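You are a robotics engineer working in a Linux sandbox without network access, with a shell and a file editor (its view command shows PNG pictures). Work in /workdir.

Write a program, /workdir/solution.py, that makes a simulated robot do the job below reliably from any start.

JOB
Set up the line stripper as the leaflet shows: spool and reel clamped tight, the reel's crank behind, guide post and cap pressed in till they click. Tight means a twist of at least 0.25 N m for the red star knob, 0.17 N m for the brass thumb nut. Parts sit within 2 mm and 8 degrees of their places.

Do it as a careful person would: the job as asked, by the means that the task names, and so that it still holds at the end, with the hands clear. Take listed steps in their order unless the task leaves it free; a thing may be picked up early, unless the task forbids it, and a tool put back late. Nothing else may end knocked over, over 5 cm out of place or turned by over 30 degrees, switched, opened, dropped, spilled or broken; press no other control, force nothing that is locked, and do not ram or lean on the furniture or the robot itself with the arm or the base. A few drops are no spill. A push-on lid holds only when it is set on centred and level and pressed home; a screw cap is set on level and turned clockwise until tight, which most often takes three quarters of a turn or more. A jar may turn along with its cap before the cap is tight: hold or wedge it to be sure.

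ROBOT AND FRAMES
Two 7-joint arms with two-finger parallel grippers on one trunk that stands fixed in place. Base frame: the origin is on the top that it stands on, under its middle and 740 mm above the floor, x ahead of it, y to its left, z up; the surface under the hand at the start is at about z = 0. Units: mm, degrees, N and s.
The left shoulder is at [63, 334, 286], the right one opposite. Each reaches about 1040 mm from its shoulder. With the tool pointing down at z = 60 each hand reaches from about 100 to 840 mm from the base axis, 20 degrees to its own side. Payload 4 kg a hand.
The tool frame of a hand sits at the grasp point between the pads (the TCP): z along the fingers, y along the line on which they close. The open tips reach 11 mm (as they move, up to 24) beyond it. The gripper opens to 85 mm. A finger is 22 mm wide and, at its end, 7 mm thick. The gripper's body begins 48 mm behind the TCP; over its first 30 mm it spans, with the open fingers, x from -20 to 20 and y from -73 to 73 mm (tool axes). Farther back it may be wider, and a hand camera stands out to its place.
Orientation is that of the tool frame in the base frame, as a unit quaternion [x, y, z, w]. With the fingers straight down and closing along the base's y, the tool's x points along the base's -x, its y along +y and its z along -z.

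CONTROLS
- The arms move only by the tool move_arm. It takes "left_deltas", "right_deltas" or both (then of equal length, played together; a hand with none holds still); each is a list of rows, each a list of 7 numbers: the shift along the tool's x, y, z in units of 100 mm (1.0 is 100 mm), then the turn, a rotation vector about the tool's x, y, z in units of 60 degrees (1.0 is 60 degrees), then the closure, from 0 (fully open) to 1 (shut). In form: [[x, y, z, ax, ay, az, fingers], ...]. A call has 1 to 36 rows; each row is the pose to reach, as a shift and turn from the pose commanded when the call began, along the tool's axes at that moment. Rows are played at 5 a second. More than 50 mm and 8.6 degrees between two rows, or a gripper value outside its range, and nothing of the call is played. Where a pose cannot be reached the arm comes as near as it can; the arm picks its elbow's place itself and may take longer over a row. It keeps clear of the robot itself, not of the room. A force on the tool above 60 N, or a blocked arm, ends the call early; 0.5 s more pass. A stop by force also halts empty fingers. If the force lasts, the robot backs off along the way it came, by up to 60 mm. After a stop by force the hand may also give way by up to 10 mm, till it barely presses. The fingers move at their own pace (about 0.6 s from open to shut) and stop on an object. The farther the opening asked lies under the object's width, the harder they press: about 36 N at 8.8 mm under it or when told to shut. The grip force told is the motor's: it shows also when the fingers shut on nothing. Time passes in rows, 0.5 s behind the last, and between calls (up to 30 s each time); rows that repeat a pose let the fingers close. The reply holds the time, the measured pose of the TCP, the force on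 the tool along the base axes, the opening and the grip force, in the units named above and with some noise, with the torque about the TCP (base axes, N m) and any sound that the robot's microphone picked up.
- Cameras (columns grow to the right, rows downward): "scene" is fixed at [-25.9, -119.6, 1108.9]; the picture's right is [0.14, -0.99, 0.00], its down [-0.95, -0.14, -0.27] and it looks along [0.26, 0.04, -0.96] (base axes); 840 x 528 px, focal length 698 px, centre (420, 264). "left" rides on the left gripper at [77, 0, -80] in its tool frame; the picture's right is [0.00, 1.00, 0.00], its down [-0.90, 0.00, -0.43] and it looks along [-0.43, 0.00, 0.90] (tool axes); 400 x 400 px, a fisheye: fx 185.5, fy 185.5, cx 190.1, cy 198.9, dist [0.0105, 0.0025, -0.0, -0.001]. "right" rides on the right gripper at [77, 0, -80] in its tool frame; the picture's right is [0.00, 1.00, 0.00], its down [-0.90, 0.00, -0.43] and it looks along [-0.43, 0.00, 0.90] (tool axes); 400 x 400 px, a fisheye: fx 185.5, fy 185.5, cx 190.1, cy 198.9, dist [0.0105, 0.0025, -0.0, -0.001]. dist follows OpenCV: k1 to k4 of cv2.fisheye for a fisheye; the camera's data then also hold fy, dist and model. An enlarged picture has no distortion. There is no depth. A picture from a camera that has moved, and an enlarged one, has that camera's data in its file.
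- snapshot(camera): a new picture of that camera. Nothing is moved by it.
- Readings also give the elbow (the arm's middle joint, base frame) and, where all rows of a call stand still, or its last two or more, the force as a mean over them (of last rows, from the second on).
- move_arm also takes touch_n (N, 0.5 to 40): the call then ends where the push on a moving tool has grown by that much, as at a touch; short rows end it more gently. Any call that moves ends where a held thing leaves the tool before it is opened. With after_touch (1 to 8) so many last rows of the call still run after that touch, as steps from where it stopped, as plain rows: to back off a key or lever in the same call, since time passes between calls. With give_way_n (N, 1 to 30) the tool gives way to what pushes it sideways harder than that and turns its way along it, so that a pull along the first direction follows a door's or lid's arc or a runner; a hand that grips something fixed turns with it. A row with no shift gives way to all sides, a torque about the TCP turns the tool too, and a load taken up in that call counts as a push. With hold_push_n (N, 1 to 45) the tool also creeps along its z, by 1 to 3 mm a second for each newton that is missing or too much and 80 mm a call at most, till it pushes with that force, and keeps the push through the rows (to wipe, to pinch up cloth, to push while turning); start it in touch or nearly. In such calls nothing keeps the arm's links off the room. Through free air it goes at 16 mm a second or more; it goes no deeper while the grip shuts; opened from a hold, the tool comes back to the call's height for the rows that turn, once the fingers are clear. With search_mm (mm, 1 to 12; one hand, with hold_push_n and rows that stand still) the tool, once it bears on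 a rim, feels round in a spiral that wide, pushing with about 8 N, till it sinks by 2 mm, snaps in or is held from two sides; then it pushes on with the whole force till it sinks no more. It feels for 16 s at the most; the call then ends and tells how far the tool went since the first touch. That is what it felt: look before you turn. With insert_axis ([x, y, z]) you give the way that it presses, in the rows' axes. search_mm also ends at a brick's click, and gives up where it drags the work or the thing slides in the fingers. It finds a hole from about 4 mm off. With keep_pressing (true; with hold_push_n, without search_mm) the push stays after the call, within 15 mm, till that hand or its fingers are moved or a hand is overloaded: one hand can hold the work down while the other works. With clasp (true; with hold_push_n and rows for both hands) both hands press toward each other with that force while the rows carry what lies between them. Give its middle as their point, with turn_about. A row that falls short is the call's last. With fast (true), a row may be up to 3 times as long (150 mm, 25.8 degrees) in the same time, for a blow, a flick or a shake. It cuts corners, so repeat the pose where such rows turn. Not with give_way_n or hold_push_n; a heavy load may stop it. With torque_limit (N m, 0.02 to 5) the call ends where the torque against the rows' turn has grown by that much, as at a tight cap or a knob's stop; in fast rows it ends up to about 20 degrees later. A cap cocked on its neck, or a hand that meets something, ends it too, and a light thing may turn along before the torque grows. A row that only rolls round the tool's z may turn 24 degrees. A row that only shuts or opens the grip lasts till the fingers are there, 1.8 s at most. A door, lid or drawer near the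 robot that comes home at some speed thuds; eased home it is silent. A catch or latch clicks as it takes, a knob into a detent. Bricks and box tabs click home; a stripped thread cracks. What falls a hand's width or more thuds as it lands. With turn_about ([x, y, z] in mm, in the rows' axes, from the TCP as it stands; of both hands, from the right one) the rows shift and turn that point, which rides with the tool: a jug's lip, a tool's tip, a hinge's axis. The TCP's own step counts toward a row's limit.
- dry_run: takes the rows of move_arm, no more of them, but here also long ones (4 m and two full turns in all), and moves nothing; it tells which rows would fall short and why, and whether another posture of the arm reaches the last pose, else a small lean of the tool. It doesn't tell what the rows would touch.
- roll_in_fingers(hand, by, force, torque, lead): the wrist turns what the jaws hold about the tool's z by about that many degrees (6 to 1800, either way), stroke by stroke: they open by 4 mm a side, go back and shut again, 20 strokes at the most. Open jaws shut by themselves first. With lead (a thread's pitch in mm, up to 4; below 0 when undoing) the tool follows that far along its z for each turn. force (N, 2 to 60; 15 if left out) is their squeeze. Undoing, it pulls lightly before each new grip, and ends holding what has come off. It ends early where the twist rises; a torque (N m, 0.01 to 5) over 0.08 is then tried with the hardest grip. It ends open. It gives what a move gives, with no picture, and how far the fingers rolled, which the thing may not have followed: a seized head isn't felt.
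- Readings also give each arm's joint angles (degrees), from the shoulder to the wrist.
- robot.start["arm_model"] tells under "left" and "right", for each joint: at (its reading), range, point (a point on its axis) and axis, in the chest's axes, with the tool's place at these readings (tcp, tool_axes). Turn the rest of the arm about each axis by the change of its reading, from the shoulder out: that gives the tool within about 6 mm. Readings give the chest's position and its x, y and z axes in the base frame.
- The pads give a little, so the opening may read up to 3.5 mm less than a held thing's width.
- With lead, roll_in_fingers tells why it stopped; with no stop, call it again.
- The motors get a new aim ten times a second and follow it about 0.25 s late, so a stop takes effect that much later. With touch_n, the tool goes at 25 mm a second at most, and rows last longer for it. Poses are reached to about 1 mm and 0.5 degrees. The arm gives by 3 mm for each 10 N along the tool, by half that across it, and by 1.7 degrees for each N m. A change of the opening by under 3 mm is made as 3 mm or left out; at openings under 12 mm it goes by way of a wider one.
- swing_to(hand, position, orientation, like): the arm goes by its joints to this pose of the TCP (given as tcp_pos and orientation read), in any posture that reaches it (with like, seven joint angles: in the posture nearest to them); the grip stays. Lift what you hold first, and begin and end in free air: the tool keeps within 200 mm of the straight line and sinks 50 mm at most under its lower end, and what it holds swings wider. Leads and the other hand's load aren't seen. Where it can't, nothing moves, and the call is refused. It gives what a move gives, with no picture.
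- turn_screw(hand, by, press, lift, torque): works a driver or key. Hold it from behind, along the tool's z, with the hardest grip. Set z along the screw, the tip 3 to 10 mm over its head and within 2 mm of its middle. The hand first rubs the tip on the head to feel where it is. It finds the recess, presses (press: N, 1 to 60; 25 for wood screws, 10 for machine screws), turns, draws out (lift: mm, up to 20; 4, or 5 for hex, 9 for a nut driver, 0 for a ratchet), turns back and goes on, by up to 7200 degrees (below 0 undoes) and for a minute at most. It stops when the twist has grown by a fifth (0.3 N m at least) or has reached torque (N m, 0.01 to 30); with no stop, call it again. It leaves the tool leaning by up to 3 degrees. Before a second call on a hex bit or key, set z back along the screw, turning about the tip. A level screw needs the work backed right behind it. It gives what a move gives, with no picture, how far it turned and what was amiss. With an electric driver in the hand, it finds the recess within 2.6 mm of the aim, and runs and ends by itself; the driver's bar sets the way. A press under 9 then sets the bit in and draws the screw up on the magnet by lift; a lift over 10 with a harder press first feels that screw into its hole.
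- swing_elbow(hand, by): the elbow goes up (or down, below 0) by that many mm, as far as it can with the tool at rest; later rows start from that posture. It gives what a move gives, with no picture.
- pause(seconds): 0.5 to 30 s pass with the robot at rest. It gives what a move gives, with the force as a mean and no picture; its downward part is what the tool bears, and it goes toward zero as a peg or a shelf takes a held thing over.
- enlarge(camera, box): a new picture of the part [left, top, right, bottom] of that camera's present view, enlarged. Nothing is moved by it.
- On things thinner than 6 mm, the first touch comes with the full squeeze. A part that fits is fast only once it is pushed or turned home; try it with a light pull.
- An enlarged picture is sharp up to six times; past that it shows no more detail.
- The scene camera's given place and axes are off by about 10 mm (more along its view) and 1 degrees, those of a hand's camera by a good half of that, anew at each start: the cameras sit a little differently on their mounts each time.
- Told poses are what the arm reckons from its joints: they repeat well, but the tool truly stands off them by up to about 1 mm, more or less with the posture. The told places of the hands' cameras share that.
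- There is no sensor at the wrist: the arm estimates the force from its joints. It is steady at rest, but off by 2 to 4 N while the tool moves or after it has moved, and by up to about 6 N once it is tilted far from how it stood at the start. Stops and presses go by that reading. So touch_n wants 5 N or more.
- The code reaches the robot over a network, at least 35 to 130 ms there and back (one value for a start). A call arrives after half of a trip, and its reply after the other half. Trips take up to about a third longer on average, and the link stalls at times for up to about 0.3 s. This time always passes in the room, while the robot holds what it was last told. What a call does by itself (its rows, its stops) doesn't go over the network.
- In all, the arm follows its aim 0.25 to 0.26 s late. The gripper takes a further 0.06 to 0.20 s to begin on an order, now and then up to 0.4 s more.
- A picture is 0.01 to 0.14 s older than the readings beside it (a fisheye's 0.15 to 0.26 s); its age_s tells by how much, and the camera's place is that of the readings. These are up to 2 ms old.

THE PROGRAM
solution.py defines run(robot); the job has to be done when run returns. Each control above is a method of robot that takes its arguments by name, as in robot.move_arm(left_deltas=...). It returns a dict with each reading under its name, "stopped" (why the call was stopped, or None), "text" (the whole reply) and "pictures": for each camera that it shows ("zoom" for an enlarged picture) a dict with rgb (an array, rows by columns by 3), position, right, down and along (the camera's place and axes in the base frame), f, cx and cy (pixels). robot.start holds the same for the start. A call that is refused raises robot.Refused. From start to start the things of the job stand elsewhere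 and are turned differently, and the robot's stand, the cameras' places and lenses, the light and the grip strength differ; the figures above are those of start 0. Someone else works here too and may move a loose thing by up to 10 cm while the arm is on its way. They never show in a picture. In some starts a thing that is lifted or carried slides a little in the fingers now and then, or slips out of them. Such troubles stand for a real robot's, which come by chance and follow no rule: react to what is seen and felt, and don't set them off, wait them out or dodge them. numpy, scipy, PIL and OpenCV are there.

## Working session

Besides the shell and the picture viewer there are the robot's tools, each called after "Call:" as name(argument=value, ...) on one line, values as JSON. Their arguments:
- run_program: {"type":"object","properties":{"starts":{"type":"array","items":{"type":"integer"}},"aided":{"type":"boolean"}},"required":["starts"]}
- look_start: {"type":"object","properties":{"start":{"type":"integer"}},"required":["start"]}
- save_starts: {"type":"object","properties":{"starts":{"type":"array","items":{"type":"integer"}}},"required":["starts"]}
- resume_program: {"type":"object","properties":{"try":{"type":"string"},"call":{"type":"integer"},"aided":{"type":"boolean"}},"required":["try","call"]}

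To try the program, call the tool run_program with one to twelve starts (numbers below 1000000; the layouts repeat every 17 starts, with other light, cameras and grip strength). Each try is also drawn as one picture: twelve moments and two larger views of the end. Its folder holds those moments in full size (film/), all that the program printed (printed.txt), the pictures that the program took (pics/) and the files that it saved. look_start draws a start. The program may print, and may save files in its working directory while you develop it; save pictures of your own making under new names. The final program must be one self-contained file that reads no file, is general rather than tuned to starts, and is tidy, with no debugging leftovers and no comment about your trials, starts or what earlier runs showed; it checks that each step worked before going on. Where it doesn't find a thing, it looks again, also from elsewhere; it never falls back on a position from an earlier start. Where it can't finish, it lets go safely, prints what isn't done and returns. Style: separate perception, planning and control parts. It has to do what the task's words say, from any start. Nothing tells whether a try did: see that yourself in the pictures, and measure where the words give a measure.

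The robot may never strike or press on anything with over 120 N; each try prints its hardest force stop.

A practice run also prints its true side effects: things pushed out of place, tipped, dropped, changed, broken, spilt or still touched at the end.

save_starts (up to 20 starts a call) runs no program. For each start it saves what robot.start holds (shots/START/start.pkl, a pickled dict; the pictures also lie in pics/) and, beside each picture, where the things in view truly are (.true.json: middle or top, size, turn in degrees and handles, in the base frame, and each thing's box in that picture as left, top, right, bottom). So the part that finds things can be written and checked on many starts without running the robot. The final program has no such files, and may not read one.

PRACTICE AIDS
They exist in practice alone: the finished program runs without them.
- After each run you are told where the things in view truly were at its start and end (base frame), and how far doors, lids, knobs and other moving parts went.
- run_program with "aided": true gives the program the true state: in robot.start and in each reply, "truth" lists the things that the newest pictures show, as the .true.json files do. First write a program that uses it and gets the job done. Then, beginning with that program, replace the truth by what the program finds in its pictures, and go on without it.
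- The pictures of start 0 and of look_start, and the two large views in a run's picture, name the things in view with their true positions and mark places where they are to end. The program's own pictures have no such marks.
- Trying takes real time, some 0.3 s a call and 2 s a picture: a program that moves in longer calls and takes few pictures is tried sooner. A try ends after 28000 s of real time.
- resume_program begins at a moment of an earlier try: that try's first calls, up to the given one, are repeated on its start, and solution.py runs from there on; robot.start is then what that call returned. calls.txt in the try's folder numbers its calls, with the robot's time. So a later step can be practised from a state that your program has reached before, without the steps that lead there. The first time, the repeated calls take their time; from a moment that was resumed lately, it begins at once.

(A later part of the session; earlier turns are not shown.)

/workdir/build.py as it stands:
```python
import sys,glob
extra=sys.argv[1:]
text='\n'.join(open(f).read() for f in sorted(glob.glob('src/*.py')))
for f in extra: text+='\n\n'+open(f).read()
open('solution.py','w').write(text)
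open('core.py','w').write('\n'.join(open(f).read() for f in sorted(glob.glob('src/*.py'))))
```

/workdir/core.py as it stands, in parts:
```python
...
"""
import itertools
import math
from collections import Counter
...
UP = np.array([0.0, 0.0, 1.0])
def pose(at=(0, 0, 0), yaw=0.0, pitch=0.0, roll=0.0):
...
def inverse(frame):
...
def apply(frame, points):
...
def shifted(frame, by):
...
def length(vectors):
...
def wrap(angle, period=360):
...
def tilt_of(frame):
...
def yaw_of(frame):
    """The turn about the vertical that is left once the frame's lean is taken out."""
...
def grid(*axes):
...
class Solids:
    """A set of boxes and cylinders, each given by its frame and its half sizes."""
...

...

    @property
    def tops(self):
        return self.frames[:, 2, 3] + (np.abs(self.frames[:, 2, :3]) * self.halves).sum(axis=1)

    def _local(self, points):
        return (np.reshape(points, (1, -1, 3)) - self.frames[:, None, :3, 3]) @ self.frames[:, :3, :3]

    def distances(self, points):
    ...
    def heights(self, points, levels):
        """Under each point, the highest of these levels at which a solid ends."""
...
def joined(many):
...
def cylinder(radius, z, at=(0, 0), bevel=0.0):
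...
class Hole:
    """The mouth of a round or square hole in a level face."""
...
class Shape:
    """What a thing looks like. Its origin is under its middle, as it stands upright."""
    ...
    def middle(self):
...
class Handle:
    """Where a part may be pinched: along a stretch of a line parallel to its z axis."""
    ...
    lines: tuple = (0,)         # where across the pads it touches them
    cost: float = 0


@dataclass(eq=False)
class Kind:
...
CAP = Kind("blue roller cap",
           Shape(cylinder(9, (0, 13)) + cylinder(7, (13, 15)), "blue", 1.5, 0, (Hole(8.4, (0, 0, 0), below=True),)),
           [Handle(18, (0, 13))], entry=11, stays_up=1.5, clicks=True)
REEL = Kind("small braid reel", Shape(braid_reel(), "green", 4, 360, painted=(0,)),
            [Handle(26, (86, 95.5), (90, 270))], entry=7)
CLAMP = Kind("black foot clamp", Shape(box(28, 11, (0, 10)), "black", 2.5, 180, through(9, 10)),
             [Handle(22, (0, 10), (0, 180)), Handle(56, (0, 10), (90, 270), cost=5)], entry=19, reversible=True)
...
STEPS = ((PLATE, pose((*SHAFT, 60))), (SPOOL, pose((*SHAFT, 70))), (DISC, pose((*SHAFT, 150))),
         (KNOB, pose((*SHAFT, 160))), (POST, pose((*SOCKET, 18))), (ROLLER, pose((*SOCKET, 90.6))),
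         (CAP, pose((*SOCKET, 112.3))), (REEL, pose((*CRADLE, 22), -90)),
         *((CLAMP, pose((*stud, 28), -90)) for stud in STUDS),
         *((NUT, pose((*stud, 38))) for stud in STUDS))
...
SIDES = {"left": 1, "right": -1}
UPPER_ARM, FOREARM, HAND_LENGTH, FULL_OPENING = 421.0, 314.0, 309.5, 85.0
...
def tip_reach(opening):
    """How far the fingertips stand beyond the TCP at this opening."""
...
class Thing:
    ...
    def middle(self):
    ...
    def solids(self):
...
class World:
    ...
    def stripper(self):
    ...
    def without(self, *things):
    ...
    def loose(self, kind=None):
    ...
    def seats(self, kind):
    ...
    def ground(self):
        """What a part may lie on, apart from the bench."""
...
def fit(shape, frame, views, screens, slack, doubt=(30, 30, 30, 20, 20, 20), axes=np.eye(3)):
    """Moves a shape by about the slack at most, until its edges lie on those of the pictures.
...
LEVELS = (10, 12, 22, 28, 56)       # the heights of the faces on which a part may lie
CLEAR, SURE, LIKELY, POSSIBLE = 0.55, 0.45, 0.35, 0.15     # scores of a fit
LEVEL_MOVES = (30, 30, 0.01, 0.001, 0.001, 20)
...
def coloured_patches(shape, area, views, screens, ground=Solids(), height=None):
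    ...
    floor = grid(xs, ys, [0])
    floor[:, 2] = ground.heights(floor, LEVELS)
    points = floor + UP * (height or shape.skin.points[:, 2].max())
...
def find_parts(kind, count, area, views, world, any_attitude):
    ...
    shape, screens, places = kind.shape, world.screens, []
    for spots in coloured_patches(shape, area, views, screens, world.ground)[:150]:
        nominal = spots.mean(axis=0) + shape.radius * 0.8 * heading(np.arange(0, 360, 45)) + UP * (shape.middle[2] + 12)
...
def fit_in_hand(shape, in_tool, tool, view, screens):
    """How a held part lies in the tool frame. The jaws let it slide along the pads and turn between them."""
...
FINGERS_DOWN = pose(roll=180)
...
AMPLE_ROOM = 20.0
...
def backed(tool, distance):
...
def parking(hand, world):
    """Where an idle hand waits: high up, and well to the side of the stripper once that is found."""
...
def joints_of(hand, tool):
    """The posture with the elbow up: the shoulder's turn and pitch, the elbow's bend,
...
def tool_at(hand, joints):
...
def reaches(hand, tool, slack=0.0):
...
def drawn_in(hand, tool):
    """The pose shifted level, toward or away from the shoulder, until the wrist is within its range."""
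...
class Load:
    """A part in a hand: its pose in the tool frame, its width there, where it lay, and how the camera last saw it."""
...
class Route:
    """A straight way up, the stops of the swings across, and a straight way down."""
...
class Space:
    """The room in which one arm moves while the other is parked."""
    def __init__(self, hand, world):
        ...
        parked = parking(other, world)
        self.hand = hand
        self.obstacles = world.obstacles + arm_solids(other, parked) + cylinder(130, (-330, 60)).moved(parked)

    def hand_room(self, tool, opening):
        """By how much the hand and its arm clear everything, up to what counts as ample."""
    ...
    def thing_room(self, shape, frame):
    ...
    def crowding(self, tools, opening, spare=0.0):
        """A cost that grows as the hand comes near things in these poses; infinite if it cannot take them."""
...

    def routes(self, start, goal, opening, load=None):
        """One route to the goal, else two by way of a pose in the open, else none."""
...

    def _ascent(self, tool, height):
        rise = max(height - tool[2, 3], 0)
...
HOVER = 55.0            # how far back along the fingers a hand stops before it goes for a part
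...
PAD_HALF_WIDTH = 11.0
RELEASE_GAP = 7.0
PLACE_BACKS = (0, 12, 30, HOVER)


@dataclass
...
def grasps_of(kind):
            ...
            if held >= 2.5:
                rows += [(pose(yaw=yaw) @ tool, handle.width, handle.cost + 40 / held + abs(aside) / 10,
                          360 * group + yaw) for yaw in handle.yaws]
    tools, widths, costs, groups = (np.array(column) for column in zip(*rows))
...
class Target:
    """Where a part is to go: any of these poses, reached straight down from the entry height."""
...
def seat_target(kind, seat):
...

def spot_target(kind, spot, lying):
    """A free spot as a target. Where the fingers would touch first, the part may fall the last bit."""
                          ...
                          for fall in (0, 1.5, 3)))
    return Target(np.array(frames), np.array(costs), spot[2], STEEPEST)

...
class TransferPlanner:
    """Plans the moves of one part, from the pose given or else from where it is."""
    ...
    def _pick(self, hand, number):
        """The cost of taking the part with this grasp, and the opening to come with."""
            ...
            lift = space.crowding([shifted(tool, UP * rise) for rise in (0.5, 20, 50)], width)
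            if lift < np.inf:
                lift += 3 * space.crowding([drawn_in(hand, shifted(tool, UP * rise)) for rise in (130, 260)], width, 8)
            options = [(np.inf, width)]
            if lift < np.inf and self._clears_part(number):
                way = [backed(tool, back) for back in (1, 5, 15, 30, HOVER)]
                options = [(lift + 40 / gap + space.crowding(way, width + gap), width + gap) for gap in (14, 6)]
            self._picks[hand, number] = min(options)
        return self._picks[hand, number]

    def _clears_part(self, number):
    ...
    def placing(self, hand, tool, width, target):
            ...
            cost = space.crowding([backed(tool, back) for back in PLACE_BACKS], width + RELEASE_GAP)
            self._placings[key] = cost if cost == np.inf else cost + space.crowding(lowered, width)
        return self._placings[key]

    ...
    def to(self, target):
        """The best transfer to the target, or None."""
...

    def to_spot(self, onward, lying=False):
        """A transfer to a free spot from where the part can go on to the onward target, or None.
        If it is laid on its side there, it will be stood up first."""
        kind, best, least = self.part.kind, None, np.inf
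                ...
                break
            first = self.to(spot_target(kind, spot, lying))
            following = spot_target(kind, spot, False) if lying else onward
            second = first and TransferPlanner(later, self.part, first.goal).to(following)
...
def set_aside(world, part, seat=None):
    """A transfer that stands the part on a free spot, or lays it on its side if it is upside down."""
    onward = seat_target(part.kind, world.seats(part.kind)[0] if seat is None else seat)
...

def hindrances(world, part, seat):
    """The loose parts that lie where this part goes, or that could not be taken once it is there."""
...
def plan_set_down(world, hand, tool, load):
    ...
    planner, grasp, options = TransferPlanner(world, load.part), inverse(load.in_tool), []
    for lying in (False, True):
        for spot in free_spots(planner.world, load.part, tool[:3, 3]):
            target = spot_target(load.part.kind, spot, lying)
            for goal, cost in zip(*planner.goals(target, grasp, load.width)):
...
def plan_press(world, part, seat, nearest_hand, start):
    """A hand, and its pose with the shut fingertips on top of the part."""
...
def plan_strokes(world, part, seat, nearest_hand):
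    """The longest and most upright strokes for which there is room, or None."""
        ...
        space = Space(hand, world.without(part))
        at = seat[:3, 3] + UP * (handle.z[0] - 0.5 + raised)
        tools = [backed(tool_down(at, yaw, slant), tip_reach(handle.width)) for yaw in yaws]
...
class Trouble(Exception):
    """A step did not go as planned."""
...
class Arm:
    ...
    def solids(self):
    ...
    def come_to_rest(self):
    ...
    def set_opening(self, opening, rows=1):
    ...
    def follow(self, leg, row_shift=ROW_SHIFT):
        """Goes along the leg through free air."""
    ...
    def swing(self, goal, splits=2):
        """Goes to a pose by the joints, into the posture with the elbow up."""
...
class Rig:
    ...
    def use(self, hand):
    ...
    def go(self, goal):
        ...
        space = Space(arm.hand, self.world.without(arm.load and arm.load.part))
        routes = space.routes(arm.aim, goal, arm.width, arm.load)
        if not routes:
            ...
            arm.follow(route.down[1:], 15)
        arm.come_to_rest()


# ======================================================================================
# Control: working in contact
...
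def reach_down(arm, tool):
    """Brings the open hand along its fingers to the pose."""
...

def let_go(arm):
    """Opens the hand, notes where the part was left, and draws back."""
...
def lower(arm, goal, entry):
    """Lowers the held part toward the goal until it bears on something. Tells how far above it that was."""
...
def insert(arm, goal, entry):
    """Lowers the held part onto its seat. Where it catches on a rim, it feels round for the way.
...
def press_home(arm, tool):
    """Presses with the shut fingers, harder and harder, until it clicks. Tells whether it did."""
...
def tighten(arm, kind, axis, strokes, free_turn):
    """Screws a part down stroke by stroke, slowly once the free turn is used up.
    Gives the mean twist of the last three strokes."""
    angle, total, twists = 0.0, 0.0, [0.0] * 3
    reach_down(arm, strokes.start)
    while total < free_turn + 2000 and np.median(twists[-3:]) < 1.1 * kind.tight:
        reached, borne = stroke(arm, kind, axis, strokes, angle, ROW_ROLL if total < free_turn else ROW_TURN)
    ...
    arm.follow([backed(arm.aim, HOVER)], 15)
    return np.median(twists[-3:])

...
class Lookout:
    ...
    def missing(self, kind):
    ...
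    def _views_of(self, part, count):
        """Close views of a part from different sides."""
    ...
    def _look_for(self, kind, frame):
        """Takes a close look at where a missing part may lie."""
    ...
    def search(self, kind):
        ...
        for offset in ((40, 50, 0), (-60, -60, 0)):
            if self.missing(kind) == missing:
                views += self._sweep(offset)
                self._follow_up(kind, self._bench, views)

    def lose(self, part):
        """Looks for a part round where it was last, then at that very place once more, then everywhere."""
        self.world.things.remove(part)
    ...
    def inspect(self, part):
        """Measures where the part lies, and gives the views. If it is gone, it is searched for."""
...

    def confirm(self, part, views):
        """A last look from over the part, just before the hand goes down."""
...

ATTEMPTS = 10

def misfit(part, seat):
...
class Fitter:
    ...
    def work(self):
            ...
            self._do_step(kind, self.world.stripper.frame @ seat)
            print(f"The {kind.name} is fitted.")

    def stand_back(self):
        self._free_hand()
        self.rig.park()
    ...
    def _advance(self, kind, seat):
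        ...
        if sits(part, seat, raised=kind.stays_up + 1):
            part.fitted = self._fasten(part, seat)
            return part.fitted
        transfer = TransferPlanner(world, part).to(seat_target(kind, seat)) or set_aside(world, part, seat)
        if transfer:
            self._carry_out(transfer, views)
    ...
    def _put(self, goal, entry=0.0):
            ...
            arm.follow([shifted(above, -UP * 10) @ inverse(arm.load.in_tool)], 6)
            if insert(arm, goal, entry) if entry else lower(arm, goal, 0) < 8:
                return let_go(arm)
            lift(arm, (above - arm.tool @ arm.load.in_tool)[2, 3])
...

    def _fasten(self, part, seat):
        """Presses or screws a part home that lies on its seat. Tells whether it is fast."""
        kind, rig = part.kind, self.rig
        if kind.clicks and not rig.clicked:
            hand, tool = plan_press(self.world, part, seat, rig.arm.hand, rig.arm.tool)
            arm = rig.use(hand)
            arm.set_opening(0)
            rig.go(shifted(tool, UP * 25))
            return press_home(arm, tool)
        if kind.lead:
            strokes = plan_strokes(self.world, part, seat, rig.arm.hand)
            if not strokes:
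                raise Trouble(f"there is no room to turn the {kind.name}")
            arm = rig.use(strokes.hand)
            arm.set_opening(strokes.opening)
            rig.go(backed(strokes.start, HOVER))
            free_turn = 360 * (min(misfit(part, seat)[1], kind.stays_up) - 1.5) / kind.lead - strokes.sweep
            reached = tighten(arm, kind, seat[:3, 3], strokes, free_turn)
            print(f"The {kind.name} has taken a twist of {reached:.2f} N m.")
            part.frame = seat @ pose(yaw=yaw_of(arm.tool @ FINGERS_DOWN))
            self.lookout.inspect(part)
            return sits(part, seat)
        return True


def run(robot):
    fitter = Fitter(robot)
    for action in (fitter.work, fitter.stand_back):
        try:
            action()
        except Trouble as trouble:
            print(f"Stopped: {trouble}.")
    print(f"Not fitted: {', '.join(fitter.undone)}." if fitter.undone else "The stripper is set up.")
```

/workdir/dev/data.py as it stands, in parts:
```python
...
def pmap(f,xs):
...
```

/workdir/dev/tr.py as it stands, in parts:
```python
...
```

```bash
cd /workdir && cat ed.py && cat > tmp/e.py <<'E'
from ed import F
b=F('b')
b.rep('''           Shape(cylinder(9, (0, 13)) + cylinder(7, (13, 15)), "blue", 1.5, 0, (Hole(8.4, (0, 0, 0), below=True),)),''',
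'''           Shape(cylinder(9, (0, 12)) + cylinder(9, (9, 15), bevel=2), "blue", 1.5, 0,
                 (Hole(10, (0, 0, 0), below=True),)),''')
b.rep('''    cost: float = 0

''','''    cost: float = 0
    y: float = 0                # how far the line is off the axis

''')
b.rep('''[Handle(26, (86, 95.5), (90, 270))], entry=7)''','''[Handle(26, (86, 95.5), (90, 270)), *(Handle(77, (53, 59), (90, 270), cost=20, y=y) for y in (-35, 35))],
            entry=7)''')
e=F('e')
e.cut('    def routes(self, start','    def _ascent(','''    def way_out(self, tool, opening):
        """A cost that grows where the hand cannot simply rise from this pose."""
        return min(25, 3 * self.crowding([drawn_in(self.hand, shifted(tool, UP * rise)) for rise in (130, 260)], opening, 8))

    def route(self, start, goal, opening, load=None):
        """The route that leads to the goal at the lowest safe height, else a roundabout one, else None."""
        ends = min(self.hand_room(tool, opening) for tool in (start, goal))
        lowest = min(start[2, 3], goal[2, 3])
        for (space, room), height in itertools.product(((self._wary(), 15), (self, 18), (self, 6)),
                                                       np.arange(lowest, max(lowest + 1, 460), 20)):
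            up, down = (self._ascent(tool, height) for tool in (start, goal))
            across, stops = self._swings(*(joints_of(self.hand, leg[-1]) for leg in (up, down)))
            if (space.passable(across, opening, load, room)
                    and self.passable(up[1:] + down[1:], opening, None, min(0, ends - 1))):
                return Route(up, stops, down[::-1])
        return self._detour(start, goal, opening, load)

    def _detour(self, start, goal, opening, load):
        """Trees of short swings grow from both ends, at random, until one more swing can join them."""
        def free(first, last):
            return self.passable(self._swings(first, last)[0][::-1], opening, load, room)

        up, down = (max((self._ascent(tool, tool[2, 3] + rise) for rise in (0, 15, 30)),
                        key=lambda leg: self._room(leg[-1], opening, load)) for tool in (start, goal))
        room = np.clip(min(self._room(leg[-1], opening, load) for leg in (up, down)) - 1, 0, 10)
        trees = [[[joints_of(self.hand, leg[-1])]] for leg in (up, down)]
        random = np.random.default_rng()
        for tree in trees * 500:
            way = tree[random.integers(len(tree))]
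            joints = way[-1] + random.normal(0, (10, 12, 16, 20, 20, 25))
            if free(way[-1], joints):
                tree.append(way + [joints])
                out, back = (min(ways, key=lambda way: length(way[-1] - joints)) for ways in trees)
                if free(out[-1], back[-1]):
                    way = out + back[::-1]
                    return Route(up, [stop for pair in zip(way, way[1:]) for stop in self._swings(*pair)[1]], down[::-1])
        return None

    def _wary(self):
        """This space, without the room into which someone may have pushed a loose part."""
        wary = copy.copy(self)
        wary.obstacles += joined(cylinder(part.shape.radius + 90, (0, part.solids.tops.max()), part.middle[:2])
                                 for part in self.world.loose())
        return wary

    def _swings(self, first, last):
        """The poses on the way from one posture to another, and those that cut it into short swings."""
        swings = int(np.abs(last - first)[:3].max() / 50) + 1
        steps = int(np.abs(last - first) @ (0.3, 0.3, 0.3, 0.15, 0.15, 0.08) / swings) + 1
        tools = [tool_at(self.hand, joints) for joints in np.linspace(first, last, swings * steps + 1)]
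        return tools, tools[steps::steps]

    def _room(self, tool, opening, load):
        if not reaches(self.hand, tool, slack=5):
            return -np.inf
        return min(self.hand_room(tool, opening),
                   self.thing_room(load.part.shape, tool @ load.in_tool) if load else AMPLE_ROOM)

    def passable(self, tools, opening, load, room):
        return all(self._room(tool, opening, load) >= room for tool in tools)

''')
e.rep('''        self.hand = hand
        self.obstacles''','''        self.hand, self.world = hand, world
        self.obstacles''')
F('a').rep('import itertools\n','import copy\nimport itertools\n')
g=F('g')
g.cut('        routes = space.routes(','        arm.come_to_rest()\n\n\n# ====','''        route = space.route(arm.aim, goal, arm.width, arm.load)
        if not route:
            raise Trouble(f"the {arm.hand} arm has no free way")
        arm.follow(route.up[1:])
        for stop in route.across:
            arm.swing(stop)
        arm.follow(route.down[1:], 15)
''')
g.rep('''    Gives the mean twist of the last three strokes."""
    angle, total, twists = 0.0, 0.0, [0.0] * 3''','''    Gives the median twist of the last five strokes, since a single reading is not to be trusted."""
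    angle, total, twists = 0.0, 0.0, [0.0] * 5''')
g.rep('while total < free_turn + 2000 and np.median(twists[-3:])','while total < free_turn + 2400 and np.median(twists[-5:])')
g.rep('return np.median(twists[-3:])','return np.median(twists[-5:])')
f=F('f')
f.rep('''rows += [(pose(yaw=yaw) @ tool, handle.width, handle.cost + 40 / held + abs(aside) / 10,
                          360 * group + yaw) for yaw in handle.yaws]''','''rows += [(pose((0, handle.y, 0), yaw) @ tool, handle.width, handle.cost + 40 / held + abs(aside) / 10,
                          360 * group + yaw) for yaw in handle.yaws]''')
f.cut('def spot_target(','    return Target(np.array(frames), np.array(costs), spot','''def spot_target(kind, spot, tilt):
    """A free spot as a target. Where the fingers would touch first, the part may fall the last bit."""
    shape = kind.shape
    postures = ([pose(pitch=tilt) @ pose(yaw=spin) for spin in range(0, 360, 15)] if tilt == LYING else
                [pose(roll=tilt), pose(roll=INVERTED)][:1 + kind.reversible])
    attitudes = [pose(yaw=yaw) @ posture @ pose(-shape.heart) for yaw in range(0, 360, 30) for posture in postures]
    steadiest = max(map(shape.lowest, attitudes))
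    frames, costs = zip(*((shifted(attitude, spot + UP * (fall - shape.lowest(attitude))), fall * (1 + (tilt == LYING)))
                          for attitude in attitudes if shape.lowest(attitude) > steadiest - 0.7
                          for fall in (0, 1.5, 3)))
''')
f.rep('''PLACE_BACKS = (0, 12, 30, HOVER)
''','''PLACE_BACKS = (0, 12, 30, HOVER)
UPRIGHT, LYING, INVERTED = 0, 90, 180
''')
f.cut('''            if lift < np.inf:
                lift += 3''','''            self._picks[hand, number] = min''','''            options = [(np.inf, width)]
            if lift < np.inf and self._clears_part(number):
                lift += space.way_out(tool, width)
                way = [backed(tool, back) for back in (1, 5, 15, 30, HOVER)]
                options = [(lift + 40 / gap + space.crowding(way, width + gap), width + gap)
                           for gap in (min(14, FULL_OPENING - width), 6)]
''')
f.rep('''            self._placings[key] = cost if cost == np.inf else cost + space.crowding(lowered, width)
''','''            if cost < np.inf:
                cost += space.crowding(lowered, width) + space.way_out(backed(tool, HOVER), width) / 3
            self._placings[key] = cost
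''')
f.rep('''    def to_spot(self, onward, lying=False):
        """A transfer to a free spot from where the part can go on to the onward target, or None.
        If it is laid on its side there, it will be stood up first."""''','''    def to_spot(self, onward, tilt):
        """A transfer that leaves the part on a free spot with this tilt, or None.
        From there it can go on to the onward target or, if it is not upright, be righted by a quarter turn."""''')
f.rep('''spot_target(kind, spot, lying))
            following = spot_target(kind, spot, False) if lying else onward''','''spot_target(kind, spot, tilt))
            following = onward if tilt == UPRIGHT else spot_target(kind, spot, tilt - 90)''')
f.cut('''    """A transfer that stands the part on a free spot, or lays''','def hindrances','''    """A transfer that leaves the part on a free spot, as nearly upright as one grasp allows; or None."""
    planner = TransferPlanner(world, part)
    onward = seat_target(part.kind, world.seats(part.kind)[0] if seat is None else seat)
    tilt = abs(wrap(tilt_of(part.frame), 180 if part.kind.reversible else 360))
    transfers = (planner.to_spot(onward, goal) for goal in (UPRIGHT, LYING, INVERTED) if -110 < goal - tilt < 45)
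    return next(filter(None, transfers), None)


''')
f.rep('''    for lying in (False, True):''','''    for tilt in (UPRIGHT, LYING):''').rep('spot_target(load.part.kind, spot, lying)','spot_target(load.part.kind, spot, tilt)')
f.rep('''        at = seat[:3, 3] + UP * (handle.z[0] - 0.5 + raised)''','''        at = seat[:3, 3] + UP * (handle.z[0] + 1 + PAD_HALF_WIDTH * np.radians(abs(slant)) + raised)''')
E
PYTHONPATH=. python3 tmp/e.py; cat dev/drops.py; sed -n 1,40p dev/plan.py; cat py; grep -h "left the tool\|slipped" runs/01[0-9]*/log.txt | cut -c1-200
```

```text
import glob
class F:
    def __init__(s,n): s.p=glob.glob(f'/workdir/src/{n}_*.py')[0] if len(n)==1 else n;s.t=open(s.p).read()
    def rep(s,a,b):
        assert s.t.count(a)==1,(s.t.count(a),a);s.t=s.t.replace(a,b);return s.save()
    def cut(s,a,b,new=''):
        i=s.t.index(a);j=s.t.index(b,i+1) if b else len(s.t);s.t=s.t[:i]+new+s.t[j:];return s.save()
    def add(s,t): s.t+=t;return s.save()
    def save(s): open(s.p,'w').write(s.t);return s
from dev.plan import *
CASES=[(SPOOL,90,0),(SPOOL,163,0),(SPOOL,180,0),(KNOB,180,0),(KNOB,90,30),(POST,90,0),(ROLLER,90,0),(CAP,90,0),(CAP,180,0),(NUT,180,0),(NUT,90,0),(NUT,38,0),(CLAMP,90,90),(CLAMP,90,0),(PLATE,90,0),(REEL,90,-90),(REEL,72,0),(REEL,65,90)]
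def job(a):
    k,tilt,spin=CASES[a[0]];yaw=a[1];w=world_of(0);seat=w.seats(k)[0]
    for kk,se in STEPS:
        if kk is k: break
        p=w.loose(kk)[0];p.frame=w.stripper.frame@se;p.fitted=True
    part=w.loose(k)[0];F=pose((135 if k is not REEL else 420,-190,0),yaw,tilt)@pose(yaw=spin)@pose(-k.shape.middle)
    if k is REEL: w=w.without(*w.loose(NUT))
    else: F=shifted(F,(235,-10,0)) if k is not SPOOL else shifted(F,(290,-5,0));w=w.without(*[t for t in w.loose() if t is not part and length(t.middle-(400,-200,0))<100])
    part.frame=shifted(F,-UP*k.shape.lowest(F));part.frame=shifted(part.frame,(50*(k not in(SPOOL,REEL)),0,0));s='';t0=time.time()
    for it in range(4):
        tr=TransferPlanner(w,part).to(seat_target(k,seat)) or set_aside(w,part,seat)
        if not tr: s+=' NONE';break
        s+=f" {tr.hand[0]}{tr.cost:.0f}({180-tilt_of(part.frame@tr.grasp):.0f},{180-tilt_of(tr.goal@tr.grasp):.0f})";part.frame=tr.goal
        if tr.target.entry: break
    print(k.name.split()[-1],tilt,spin,yaw,s,f'{time.time()-t0:.0f}s',flush=True)
if __name__=='__main__': pmap(job,[(i,y) for i,c in enumerate(CASES) if len(sys.argv)<2 or c[0].name.split()[-1] in sys.argv for y in (20,130)])
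from dev.data import *
FU=pickle.load(open('tmp/furn.pkl','rb'));FI=pickle.load(open('tmp/fits.pkl','rb'))
def world_of(n):
    S,L,B=FU[n];w=World([Thing(STRIPPER,S),Thing(LEAFLET,L)]+[Thing(s,f) for s,f in zip((WIDE_BOARD,WIDE_BOARD,NARROW_BOARD),B)])
    T=pickle.load(open(sorted(glob.glob('runs/01[45]_start%d/shots.pkl'%n))[-1],'rb'))['truth']
    for t in T:
        if t['name'] in KINDS:
            k=KINDS[t['name']];F=true_frames(t)[0]
            for m,u,I,G,sc in FI:
                if m==n and u==t and (t['tilt']>2 or k is REEL): F=G
            w.things.append(Thing(k.shape,F,k))
    return w
def job(n):
    w=world_of(n);s=f'{n}:';t00=time.time();at={h:parking(h,w) for h in SIDES}
    for k,seat in STEPS:
        seat=w.stripper.frame@seat
        for it in range(5):
            part=min(w.loose(k),key=lambda p:length(p.middle-seat[:3,3]))
            t0=time.time();tr=plan_transfer(w,part,seat)
            if tr is None: s+=f' {k.name.split()[-1]} NONE';break
            pick=tr.part.frame@tr.grasp;pl=tr.goal@tr.grasp;direct=tr.target.entry>0
            s+=f" {'' if direct else '*'}{tr.part.kind.name.split()[-1][:4]}:{tr.hand[0]}{tr.cost:.0f}"
            a,b=(round(180-tilt_of(x)) for x in (pick,pl))
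            if a or b: s+=f'({a},{b})'
            if tr.opening-tr.width<10: s+='n'
            if not direct: s+=str(tr.goal[:2,3].round())
            if time.time()-t0>5: s+=f'[{time.time()-t0:.0f}s]'
            if not Space(tr.hand,w).route(at[tr.hand],backed(pick,HOVER),tr.opening): s+=' NOROUTE1'
            if not Space(tr.hand,w.without(tr.part)).route(pick,shifted(pl,UP*(tr.target.entry+20)),tr.width,Load(tr.part,inverse(tr.grasp))): s+=' NOROUTE2'
            tr.part.frame=tr.goal
            if direct: break
        part.frame=seat;part.fitted=True
        if k.lead:
            st=plan_strokes(w,part,seat,tr and tr.hand)
            s+=' NOSTROKE' if st is None else f'/{st.hand[0]}{st.sweep},{180-tilt_of(st.start):.0f},{st.start[2,3]:.0f}'
    print(s,f'{time.time()-t00:.0f}s',flush=True)
if __name__=='__main__': pmap(job,[int(a) for a in sys.argv[1:]] or ALL)
#!/bin/sh
# rebuilds core.py (not solution.py) and runs a dev script
cd /workdir; python3 -c "
import glob
open('core.py','w').write('\n'.join(open(f).read() for f in sorted(glob.glob('src/*.py'))))"
582 c305 l go.follow 2 [285.1 255.3 219.3] y90.2 t0.6 f [-0. -0. 1.] tq -0.06 w0.0 g31 q3 -2 STOP stopped in row 2 (left hand): the held thing left the tool; the commanded pose is now the measured o
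266 c126 l go.follow 7 [459.4 256.4 291.4] y-80.7 t0.5 f [-0. -2. 0.] tq 0.02 w0.0 g33 q3 -3 HEARD thud STOP stopped in row 7 (left hand): the held thing left the tool; the commanded pose is now the m
266 P Trying again: the cream take-up spool has slipped out.
```

```bash
cd /workdir && cat > tmp/e.py <<'E'
from ed import F
h=F('h')
h.rep('''        """Looks for a part round where it was last, then at that very place once more, then everywhere."""''',
'''        """Looks for a part round where it was last, then at that very place and the seat below, then everywhere."""''')
h.rep('''        if self.missing(kind) == missing:
            self._look_for(kind, part.frame)
''','''        below = [shifted(seat, UP * kind.stays_up) for seat in self.world.seats(kind)
                 if length(seat[:2, 3] - around[:2]) < 40]
        for frame in [*below, part.frame]:
            if self.missing(kind) == missing:
                self._look_for(kind, frame)
''')
h.rep('''    def confirm(self, part, views):''','''    def recheck(self, part):
        """Measures how a fitted part lies now that another one covers some of it."""
        found = fit(part.shape, part.frame, self._views_of(part, 2), self.world.without(part).screens, 6, LEVEL_MOVES)
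        if found.score >= LIKELY:
            part.frame = found.frame

    def confirm(self, part, views):''')
h.rep('ATTEMPTS = 10','ATTEMPTS = 14')
h.rep('''            if insert(arm, goal, entry) if entry else lower(arm, goal, 0) < 8:
''','''            if entry:
                arrived = insert(arm, goal, entry)
            else:
                arrived = lower(arm, goal, 0) < 8
            if arrived:
''')
h.cut('    def _fasten(self','\n\ndef run(robot)','''    def _fasten(self, part, seat):
        """Presses or screws a part home that lies on its seat. Tells whether it is fast."""
        if part.kind.clicks:
            return self.rig.clicked or self._press(part, seat)
        return self._screw(part, seat) if part.kind.lead else True

    def _press(self, part, seat):
        rig = self.rig
        hand, tool = plan_press(self.world, part, seat, rig.arm.hand, rig.arm.tool)
        arm = rig.use(hand)
        arm.set_opening(0)
        rig.go(shifted(tool, UP * 25))
        return press_home(arm, tool)

    def _screw(self, part, seat):
        kind, rig = part.kind, self.rig
        strokes = plan_strokes(self.world, part, seat, rig.arm.hand)
        if not strokes:
            raise Trouble(f"there is no room to turn the {kind.name}")
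        arm = rig.use(strokes.hand)
        arm.set_opening(strokes.opening)
        rig.go(backed(strokes.start, HOVER))
        free_turn = 360 * (min(misfit(part, seat)[1], kind.stays_up) - 1.5) / kind.lead - strokes.sweep
        reached = tighten(arm, kind, seat[:3, 3], strokes, free_turn)
        print(f"The {kind.name} has taken a twist of {reached:.2f} N m.")
        part.frame = seat @ pose(yaw=yaw_of(arm.tool @ FINGERS_DOWN))
        self.lookout.inspect(part)
        return reached >= kind.tight and sits(part, seat)

    def _square_up(self, seat):
        """Where a clamp has turned under its nut, a pinch on its ends sets it straight again."""
        clamp = min((thing for thing in self.world.things if thing.kind is CLAMP), key=lambda thing: misfit(thing, seat))
        for _ in range(3):
            self.lookout.recheck(clamp)
            if misfit(clamp, seat)[2] < 4:
                return
            pinch = TransferPlanner(self.world, clamp, seat).to(seat_target(CLAMP, seat))
            if pinch:
                arm = self.rig.use(pinch.hand)
                arm.set_opening(pinch.opening)
                self.rig.go(backed(seat @ pinch.grasp, HOVER))
                squeeze(arm, seat @ pinch.grasp)
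        print(f"A {CLAMP.name} stays turned by {misfit(clamp, seat)[2]:.0f} degrees.")
''')
h.rep('''            print(f"The {kind.name} is fitted.")
''','''            print(f"The {kind.name} is fitted.")
        for seat in self.world.seats(CLAMP):
            self._square_up(seat)
''')
g=F('g')
g.rep('''def let_go(arm):''','''def squeeze(arm, tool):
    """Shuts the fingers on a part for a moment, and draws back."""
    opening = arm.opening
    reach_down(arm, tool)
    arm.set_opening(0, rows=4)
    arm.set_opening(opening, rows=2)
    arm.follow([backed(tool, HOVER)], 15)


def let_go(arm):''')
b=F('b')
b.rep('''    @property
    def screens(self):''','''    @property
    def perches(self):
        """What a part may have fallen onto, apart from the bench."""
        return self.ground + joined(thing.solids for thing in self.things if thing.fitted)

    @property
    def screens(self):''')
d=F('d')
d.rep('''CLEAR, SURE''','''PERCH_LEVELS = (*LEVELS, 38, 70, 139, 150, 160)
CLEAR, SURE''') if False else None
d.rep('''may lie
CLEAR,''','''may lie
PERCH_LEVELS = (*LEVELS, 38, 70, 139, 160)
CLEAR,''').rep('floor[:, 2] = ground.heights(floor, LEVELS)','floor[:, 2] = ground.heights(floor, PERCH_LEVELS)').rep('screens, world.ground)[:150]','screens, world.perches)[:150]')
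h.rep('''            part.fitted = self._fasten(part, seat)
''','''            part.fitted = self._fasten(part, seat)
            if part.fitted:
                part.frame = shifted(part.frame, -UP * misfit(part, seat)[1])
''')
E
PYTHONPATH=. python3 tmp/e.py
cat > tmp/t.py <<'E'
from dev.rr import *
R=Run(19,0);st=R.ev('state')
W=world_from(st[-1][2])
sp=Space('left',W)
T=pose((323.5,-92.4,74))@pose(yaw=-105.7)@FINGERS_DOWN@pose(pitch=-49.4)
for i in range(3):
    t=time.time();r=sp.route(T,parking('left',W),37);print(time.time()-t,r and [x[:3,3].round() for x in r.up+r.across+r.down])
R=Run(19,3)
for e in R.ev('hand','cap'):
    _,n,F0,calls,tool,F1,sc=e;v=R.view(calls[0]);tr=[t for t in v.pic['truth'] if 'cap' in t['name']][0]
    F0=shifted(F0,np.array(tr['centre'])-apply(F0,CAP.shape.middle))
    f=fit_in_hand(CAP.shape,inverse(tool)@F0,tool,v,Solids());print(calls,apply(tool,f.middle).round(1),tr['centre'],tilt_of(tool@f.frame),tr['tilt'],round(f.score,2),round(sc,2))
R=Run(19,4);W=world_from(R.ev('state')[-1][2])
for seat in W.seats(CLAMP):
    c=min((t for t in W.things if t.kind is CLAMP),key=lambda t:misfit(t,seat));p=TransferPlanner(W,c,seat).to(seat_target(CLAMP,seat));print(p and (p.hand,p.width,p.opening,(seat@p.grasp).round(2)))
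f=fit(c.shape,c.frame,[R.view(789),R.view(792)],W.without(c).screens,6,LEVEL_MOVES);print(f.middle,yaw_of(f.frame),f.score)
E
./py tmp/t.py; timeout 500 ./py dev/refits.py 19 2 3 4 14 16 | grep -i cap | cut -c1-250
```

```text
0.798475980758667 [array([324., -92., 74.]), array([324., -92., 89.]), array([454., -47., 124.]), array([521., 299., 289.]), array([350., 480., 420.]), array([350., 480., 420.])]
0.6332070827484131 [array([324., -92., 74.]), array([324., -92., 89.]), array([416., 96., 114.]), array([450., 241., 177.]), array([455., 432., 245.]), array([522., 498., 180.]), array([526., 515., 327.]), array([472., 454., 503.]), array([471., 453., 589.]), array([450., 604., 408.]), array([350., 480., 420.]), array([350., 480., 420.])]
0.41641807556152344 [array([324., -92., 74.]), array([324., -92., 89.]), array([279., -62., 128.]), array([429., 111., 237.]), array([447., 323., 336.]), array([350., 480., 420.]), array([350., 480., 420.])]
[399] [ 444.3 -168. 3.4] [444.0, -167.0, 8.0] 176.16038423423996 180 0.47 0.4
[406] [ 335.4 -163.7 43.3] [339.0, -170.0, 46.0] 90.29325270171768 78 0.28 0.26
[455] [ 328.9 -146.6 18.9] [331.0, -150.0, 20.0] 177.62728738784398 180 0.62 0.6
[461] [ 429.8 -200.7 30.1] [430.0, -200.0, 32.0] 89.11300124418145 90 0.81 0.64
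[478] [ 431.8 -199.7 4.5] [432.0, -200.0, 9.0] 89.26778984498955 90 0.78 0.69
[486] [339.7 -75.9 44.4] [340.0, -80.0, 45.0] 0.8177058838504325 0 0.64 0.5
[508] [341. -78.9 19.5] [341.0, -79.0, 20.0] 0.825255273159735 0 0.53 0.48
[513] [329.5 -0.3 150.6] [330.0, -1.0, 151.0] 1.429913440331505 0 0.55 0.48
None
None
[ 260.53 -387.27 33. ] -83.86549167517353 0.4184916541256524
```

```bash
cd /workdir && cat > tmp/t.py <<'E'
from dev.rr import *
R=Run(19,4);W=world_from(R.ev('state')[-1][2])
for seat in W.seats(CLAMP):
    c=min((t for t in W.things if t.kind is CLAMP),key=lambda t:misfit(t,seat));P=TransferPlanner(W,c,seat)
    print(len(P._candidates))
    k=0
    for cost,n in P._candidates:
        if P.grasps.widths[n]==56 and k<6:
            k+=1;tool=seat@P.grasps.tools[n];print(round(cost,1),tool[:3,3],round(tilt_of(tool)),[ (P._pick(h,n),reaches(h,tool),round(P.spaces[h].hand_room(tool,62),1)) for h in SIDES],P._clears_part(n),joints_of('left',tool).round())
E
./py tmp/t.py
```

```text
1448
13.2 [ 260.26 -222.96 50. ] 180 [((inf, np.int64(56)), np.True_, np.float64(-7.5)), ((inf, np.int64(56)), False, np.float64(-7.5))] True [-70. 52. 73. 0. 54. -70.]
13.2 [ 260.26 -222.96 50. ] 180 [((inf, np.int64(56)), np.True_, np.float64(-7.5)), ((inf, np.int64(56)), False, np.float64(-7.5))] True [-70. 52. 73. 0. 54. 110.]
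13.5 [ 257.26 -222.96 50. ] 180 [((inf, np.int64(56)), np.True_, np.float64(-7.5)), ((inf, np.int64(56)), False, np.float64(-7.5))] True [-70. 52. 74. 0. 54. -70.]
13.5 [ 257.26 -222.96 50. ] 180 [((inf, np.int64(56)), np.True_, np.float64(-7.5)), ((inf, np.int64(56)), False, np.float64(-7.5))] True [-70. 52. 74. 0. 54. 110.]
13.5 [ 263.26 -222.95 50. ] 180 [((inf, np.int64(56)), np.True_, np.float64(-7.5)), ((inf, np.int64(56)), False, np.float64(-7.5))] True [-70. 52. 73. 0. 54. -70.]
13.5 [ 263.26 -222.95 50. ] 180 [((inf, np.int64(56)), np.True_, np.float64(-7.5)), ((inf, np.int64(56)), False, np.float64(-7.5))] True [-70. 52. 73. 0. 54. 110.]
1448
13.2 [ 260.54 -386.96 50. ] 180 [((inf, np.int64(56)), False, np.float64(-7.3)), ((inf, np.int64(56)), False, np.float64(-7.3))] True [-74. 84. 0. 0. 96. 106.]
13.2 [ 260.54 -386.96 50. ] 180 [((inf, np.int64(56)), False, np.float64(-7.3)), ((inf, np.int64(56)), False, np.float64(-7.3))] True [-74. 84. 0. 0. 96. -74.]
13.5 [ 257.54 -386.96 50. ] 180 [((inf, np.int64(56)), False, np.float64(-7.3)), ((inf, np.int64(56)), False, np.float64(-7.3))] True [-75. 84. 0. 0. 96. 105.]
13.5 [ 257.54 -386.96 50. ] 180 [((inf, np.int64(56)), False, np.float64(-7.3)), ((inf, np.int64(56)), False, np.float64(-7.3))] True [-75. 84. 0. 0. 96. -75.]
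13.5 [ 263.54 -386.95 50. ] 180 [((inf, np.int64(56)), False, np.float64(-7.3)), ((inf, np.int64(56)), False, np.float64(-7.3))] True [-74. 84. 0. 0. 96. 106.]
13.5 [ 263.54 -386.95 50. ] 180 [((inf, np.int64(56)), False, np.float64(-7.3)), ((inf, np.int64(56)), False, np.float64(-7.3))] True [-74. 84. 0. 0. 96. -74.]
```

```bash
cd /workdir && cat > tmp/e.py <<'E'
from ed import F
b=F('b')
b.rep('''    y: float = 0                # how far the line is off the axis''','''    at: tuple = (0, 0)          # where the line is, if not on the axis''')
b.rep('cost=20, y=y) for y in (-35, 35))],','cost=20, at=(0, y)) for y in (-35, 35))],')
b.rep('''Handle(56, (0, 10), (90, 270), cost=5)], entry=19, reversible=True)''','''Handle(56, (0, 10), (90, 270), cost=5),
              *(Handle(22, (0, 10), (0, 180), cost=15, at=(x, 0)) for x in (-21, 21))], entry=19, reversible=True)''')
F('f').rep('pose((0, handle.y, 0), yaw)','pose((*handle.at, 0), yaw)')
E
PYTHONPATH=. python3 tmp/e.py
cat > tmp/t.py <<'E'
from dev.rr import *
for s in (4,2,14):
  R=Run(19,s);W=world_from(R.ev('state')[-1][2])
  for seat in W.seats(CLAMP):
    c=min((t for t in W.things if t.kind is CLAMP),key=lambda t:misfit(t,seat));p=TransferPlanner(W,c,seat).to(seat_target(CLAMP,seat));print(p and (p.hand,p.width,p.opening,(seat@p.grasp)[:3,3].round(1),tilt_of(p.grasp)))
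E
./py tmp/t.py
cat > tmp/e.py <<'E'
from ed import F
F('dev/plan.py').cut('def job(n):',None,'''def job(n):
    w=world_of(n);s=f'{n}:';t00=time.time();at={h:parking(h,w) for h in SIDES}
    def do(tr):
        nonlocal s
        pick=tr.part.frame@tr.grasp;pl=tr.goal@tr.grasp;direct=tr.target.entry>0
        s+=f" {'' if direct else '*'}{tr.part.kind.name.split()[-1][:4]}:{tr.hand[0]}{tr.cost:.0f}"
        a,b=(round(180-tilt_of(x)) for x in (pick,pl))
        if a or b: s+=f'({a},{b})'
        if tr.opening-tr.width<10: s+='n'
        if not Space(tr.hand,w).route(at[tr.hand],backed(pick,HOVER),tr.opening): s+=' NOROUTE1'
        if not Space(tr.hand,w.without(tr.part)).route(shifted(pick,UP*25),shifted(pl,UP*(tr.target.entry+20)),tr.width,Load(tr.part,inverse(tr.grasp))): s+=' NOROUTE2'
        tr.part.frame=tr.goal
        if not Space(tr.hand,w).route(backed(pl,HOVER),at[tr.hand],tr.width+7): s+=' NOROUTE3'
        return direct
    for k,seat in STEPS:
        seat=w.stripper.frame@seat
        for it in range(5):
            part=min(w.loose(k),key=lambda p:length(p.middle-seat[:3,3]))
            for o in list(hindrances(w,part,seat)):
                tr=set_aside(w,o)
                if tr: do(tr)
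                else: s+=' NOCLEAR '+o.kind.name
            tr=TransferPlanner(w,part).to(seat_target(k,seat)) or set_aside(w,part,seat)
            if tr is None: s+=f' {k.name.split()[-1]} NONE';break
            if do(tr): break
        part.frame=seat;part.fitted=True
        if k.lead:
            st=plan_strokes(w,part,seat,tr and tr.hand)
            s+=' NOSTROKE' if st is None else f'/{st.hand[0]}{st.sweep},{180-tilt_of(st.start):.0f}'
    print(s,f'{time.time()-t00:.0f}s',flush=True)
if __name__=='__main__': pmap(job,[int(a) for a in sys.argv[1:]] or ALL)
''')
E
PYTHONPATH=. python3 tmp/e.py; timeout 560 ./py dev/plan.py 1 5 7 8 9 10 12 15
```

```text
None
None
None
None
None
None
1: plat:l31(30,30) spoo:l16 disc:l25(15,15) knob:l18(5,5)/l180,0 post:r11 roll:l14 cap:l18 reel:r15(2,0) clam:r24 clam:r24 nut:r17/r180,0 nut:l24(20,20)/l180,0 42s
5: plat:l31(30,30) spoo:l16 disc:l19 knob:l26(20,20)/l180,0 post:l11 *roll:r13 *roll:r29(35,55) roll:l14 cap:l18 *nut:r19 reel:r14(2,0) clam:r27(10,10) clam:r24 nut:r16/r180,0 nut:l22(10,10)/l180,0 84s
7: plat:l29(12,30) spoo:l16 disc:l19 knob:r24(10,10)/r120,0 post:r11 roll:l16(5,5) cap:r18 reel:r14(1,0) clam:r30(15,15) *clam:r35(20,20) clam:l26(5,5) nut:r20(10,10)/r180,0 nut:r20(5,5)/l180,0 43s
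9: plat:r31(30,30) spoo:l16 disc:r27(13,10) knob:l17(5,5)/l180,0 post:r11 roll:r15 cap:r18 reel:r14(1,0) clam:r24 *clam:r30(20,20) clam:l25(5,5) nut:r22(20,20)/r180,0 nut:r20(5,5)/l180,0 32s
8: plat:l31(30,30) spoo:l16 disc:l19 knob:l20(22,5)/l180,0 post:l11 roll:l15 cap:r18 reel:r14 clam:l51(15,15) *clam:r30(10,10) clam:r23 nut:r44(37,20)n/r180,0 nut:r17/r180,0 40s
10: plat:r31(21,35) spoo:l16 disc:l19 knob:l23(15,15)/l180,0 post:l11 roll:l16(5,5) cap:l18 reel:r14(1,0) clam:r23 clam:r24 nut:r17/r180,0 nut:l17/l180,0 32s
12: plat:l33(30,30) spoo:l16 disc:r19 knob:r17(5,5)/r180,0 post:l11 roll:r14 cap:r18 reel:r14(1,0) clam:r26(5,5) *clam:r34(20,20) clam:l27(10,10) nut:r28(20,20)/l180,0 nut:r19(5,5)/r120,10 30s
15: plat:l26(24,40) spoo:l16 disc:r21(5,5) knob:l18(5,5)/l180,0 post:l11 roll:l25(18,15) cap:r18 *nut:r19 reel:r15(1,0) clam:r26(5,5) *clam:r23 clam:l27(5,5) nut:r17/r180,0 nut:l22(5,5)/l180,0 56s
```

```bash
cd /workdir && cat > tmp/t.py <<'E'
from dev.rr import *
R=Run(19,2);W=world_from(R.ev('state')[-1][2])
for seat in W.seats(CLAMP)[:1]:
    c=min((t for t in W.things if t.kind is CLAMP),key=lambda t:misfit(t,seat));P=TransferPlanner(W,c,seat)
    k=0
    for cost,n in P._candidates:
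        if abs(P.grasps.tools[n][0,3])>18 and cost>20 and tilt_of(P.grasps.tools[n])>170 and k<10:
            k+=1;tool=seat@P.grasps.tools[n];print(round(cost,1),tool[:3,3],round(tilt_of(tool)),[ (float(P._pick(h,n)[0]),bool(reaches(h,tool)),round(float(P.spaces[h].hand_room(tool,22)),1)) for h in SIDES],P._clears_part(n))
E
./py tmp/t.py
```

```text
21.0 [260. -44.29 49.26] 180 [(inf, True, -4.0), (inf, True, -4.0)] True
21.0 [259.92 -2.29 49.26] 180 [(inf, True, -4.0), (inf, True, -4.0)] True
21.0 [259.92 -2.29 49.26] 180 [(inf, True, -4.0), (inf, True, -4.0)] True
21.0 [260. -44.29 49.26] 180 [(inf, True, -4.0), (inf, True, -4.0)] True
21.3 [260. -44.29 51.26] 180 [(inf, True, -2.0), (inf, True, -2.0)] True
21.3 [260. -44.29 51.26] 180 [(inf, True, -2.0), (inf, True, -2.0)] True
21.3 [259.92 -2.29 51.26] 180 [(inf, True, -2.0), (inf, True, -2.0)] True
21.3 [259.92 -2.29 51.26] 180 [(inf, True, -2.0), (inf, True, -2.0)] True
21.3 [260.01 -47.29 49.26] 180 [(inf, True, -4.0), (inf, True, -4.0)] True
21.3 [259.91 0.71 49.26] 180 [(inf, True, -4.0), (inf, True, -4.0)] True
```

```bash
cd /workdir && cat > tmp/e.py <<'E'
from ed import F
F('f').rep('''    spots = grid((-PAD_HALF_WIDTH, 0, PAD_HALF_WIDTH), (-1, 1), [1])
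    sizes = np.stack([np.ones_like(widths), widths / 2 + 7, tip_reach(widths)], axis=-1)
    return (spots * sizes[..., None, :]) @ tools''','''    x, side, outward = grid((-PAD_HALF_WIDTH, 0, PAD_HALF_WIDTH), (-1, 1), (3, 7)).T
    widths = np.reshape(widths, (-1, 1))
    spots = np.stack(np.broadcast_arrays(x, side * (widths / 2 + outward), tip_reach(widths)), axis=-1)
    return spots @ tools''')
E
PYTHONPATH=. python3 tmp/e.py
cat > tmp/t.py <<'E'
from dev.rr import *
for s in (4,2,14):
  R=Run(19,s);W=world_from(R.ev('state')[-1][2])
  for seat in W.seats(CLAMP):
    c=min((t for t in W.things if t.kind is CLAMP),key=lambda t:misfit(t,seat));p=TransferPlanner(W,c,seat).to(seat_target(CLAMP,seat));print(p and (p.hand,p.width,p.opening,(seat@p.grasp)[:3,3].round(1),tilt_of(p.grasp)))
E
./py tmp/t.py; python3 build.py dev/spy.py; (timeout 2000 ./py dev/drops.py > tmp/drops.txt 2>&1 &)
```

```text
('left', np.int64(22), np.int64(36), array([ 260.2, -199. , 54.3]), 180.0)
('right', np.int64(22), np.int64(36), array([ 260.6, -411.8, 54.9]), 170.00000000000003)
('left', np.int64(22), np.int64(36), array([259.9, 0.7, 54.3]), 180.0)
('left', np.int64(22), np.int64(36), array([ 260.3, -211.3, 54.3]), 180.0)
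('left', np.int64(22), np.int64(36), array([260.2, 101.7, 54.3]), 180.0)
('left', np.int64(22), np.int64(36), array([ 260.2, -110.3, 54.3]), 180.0)
```

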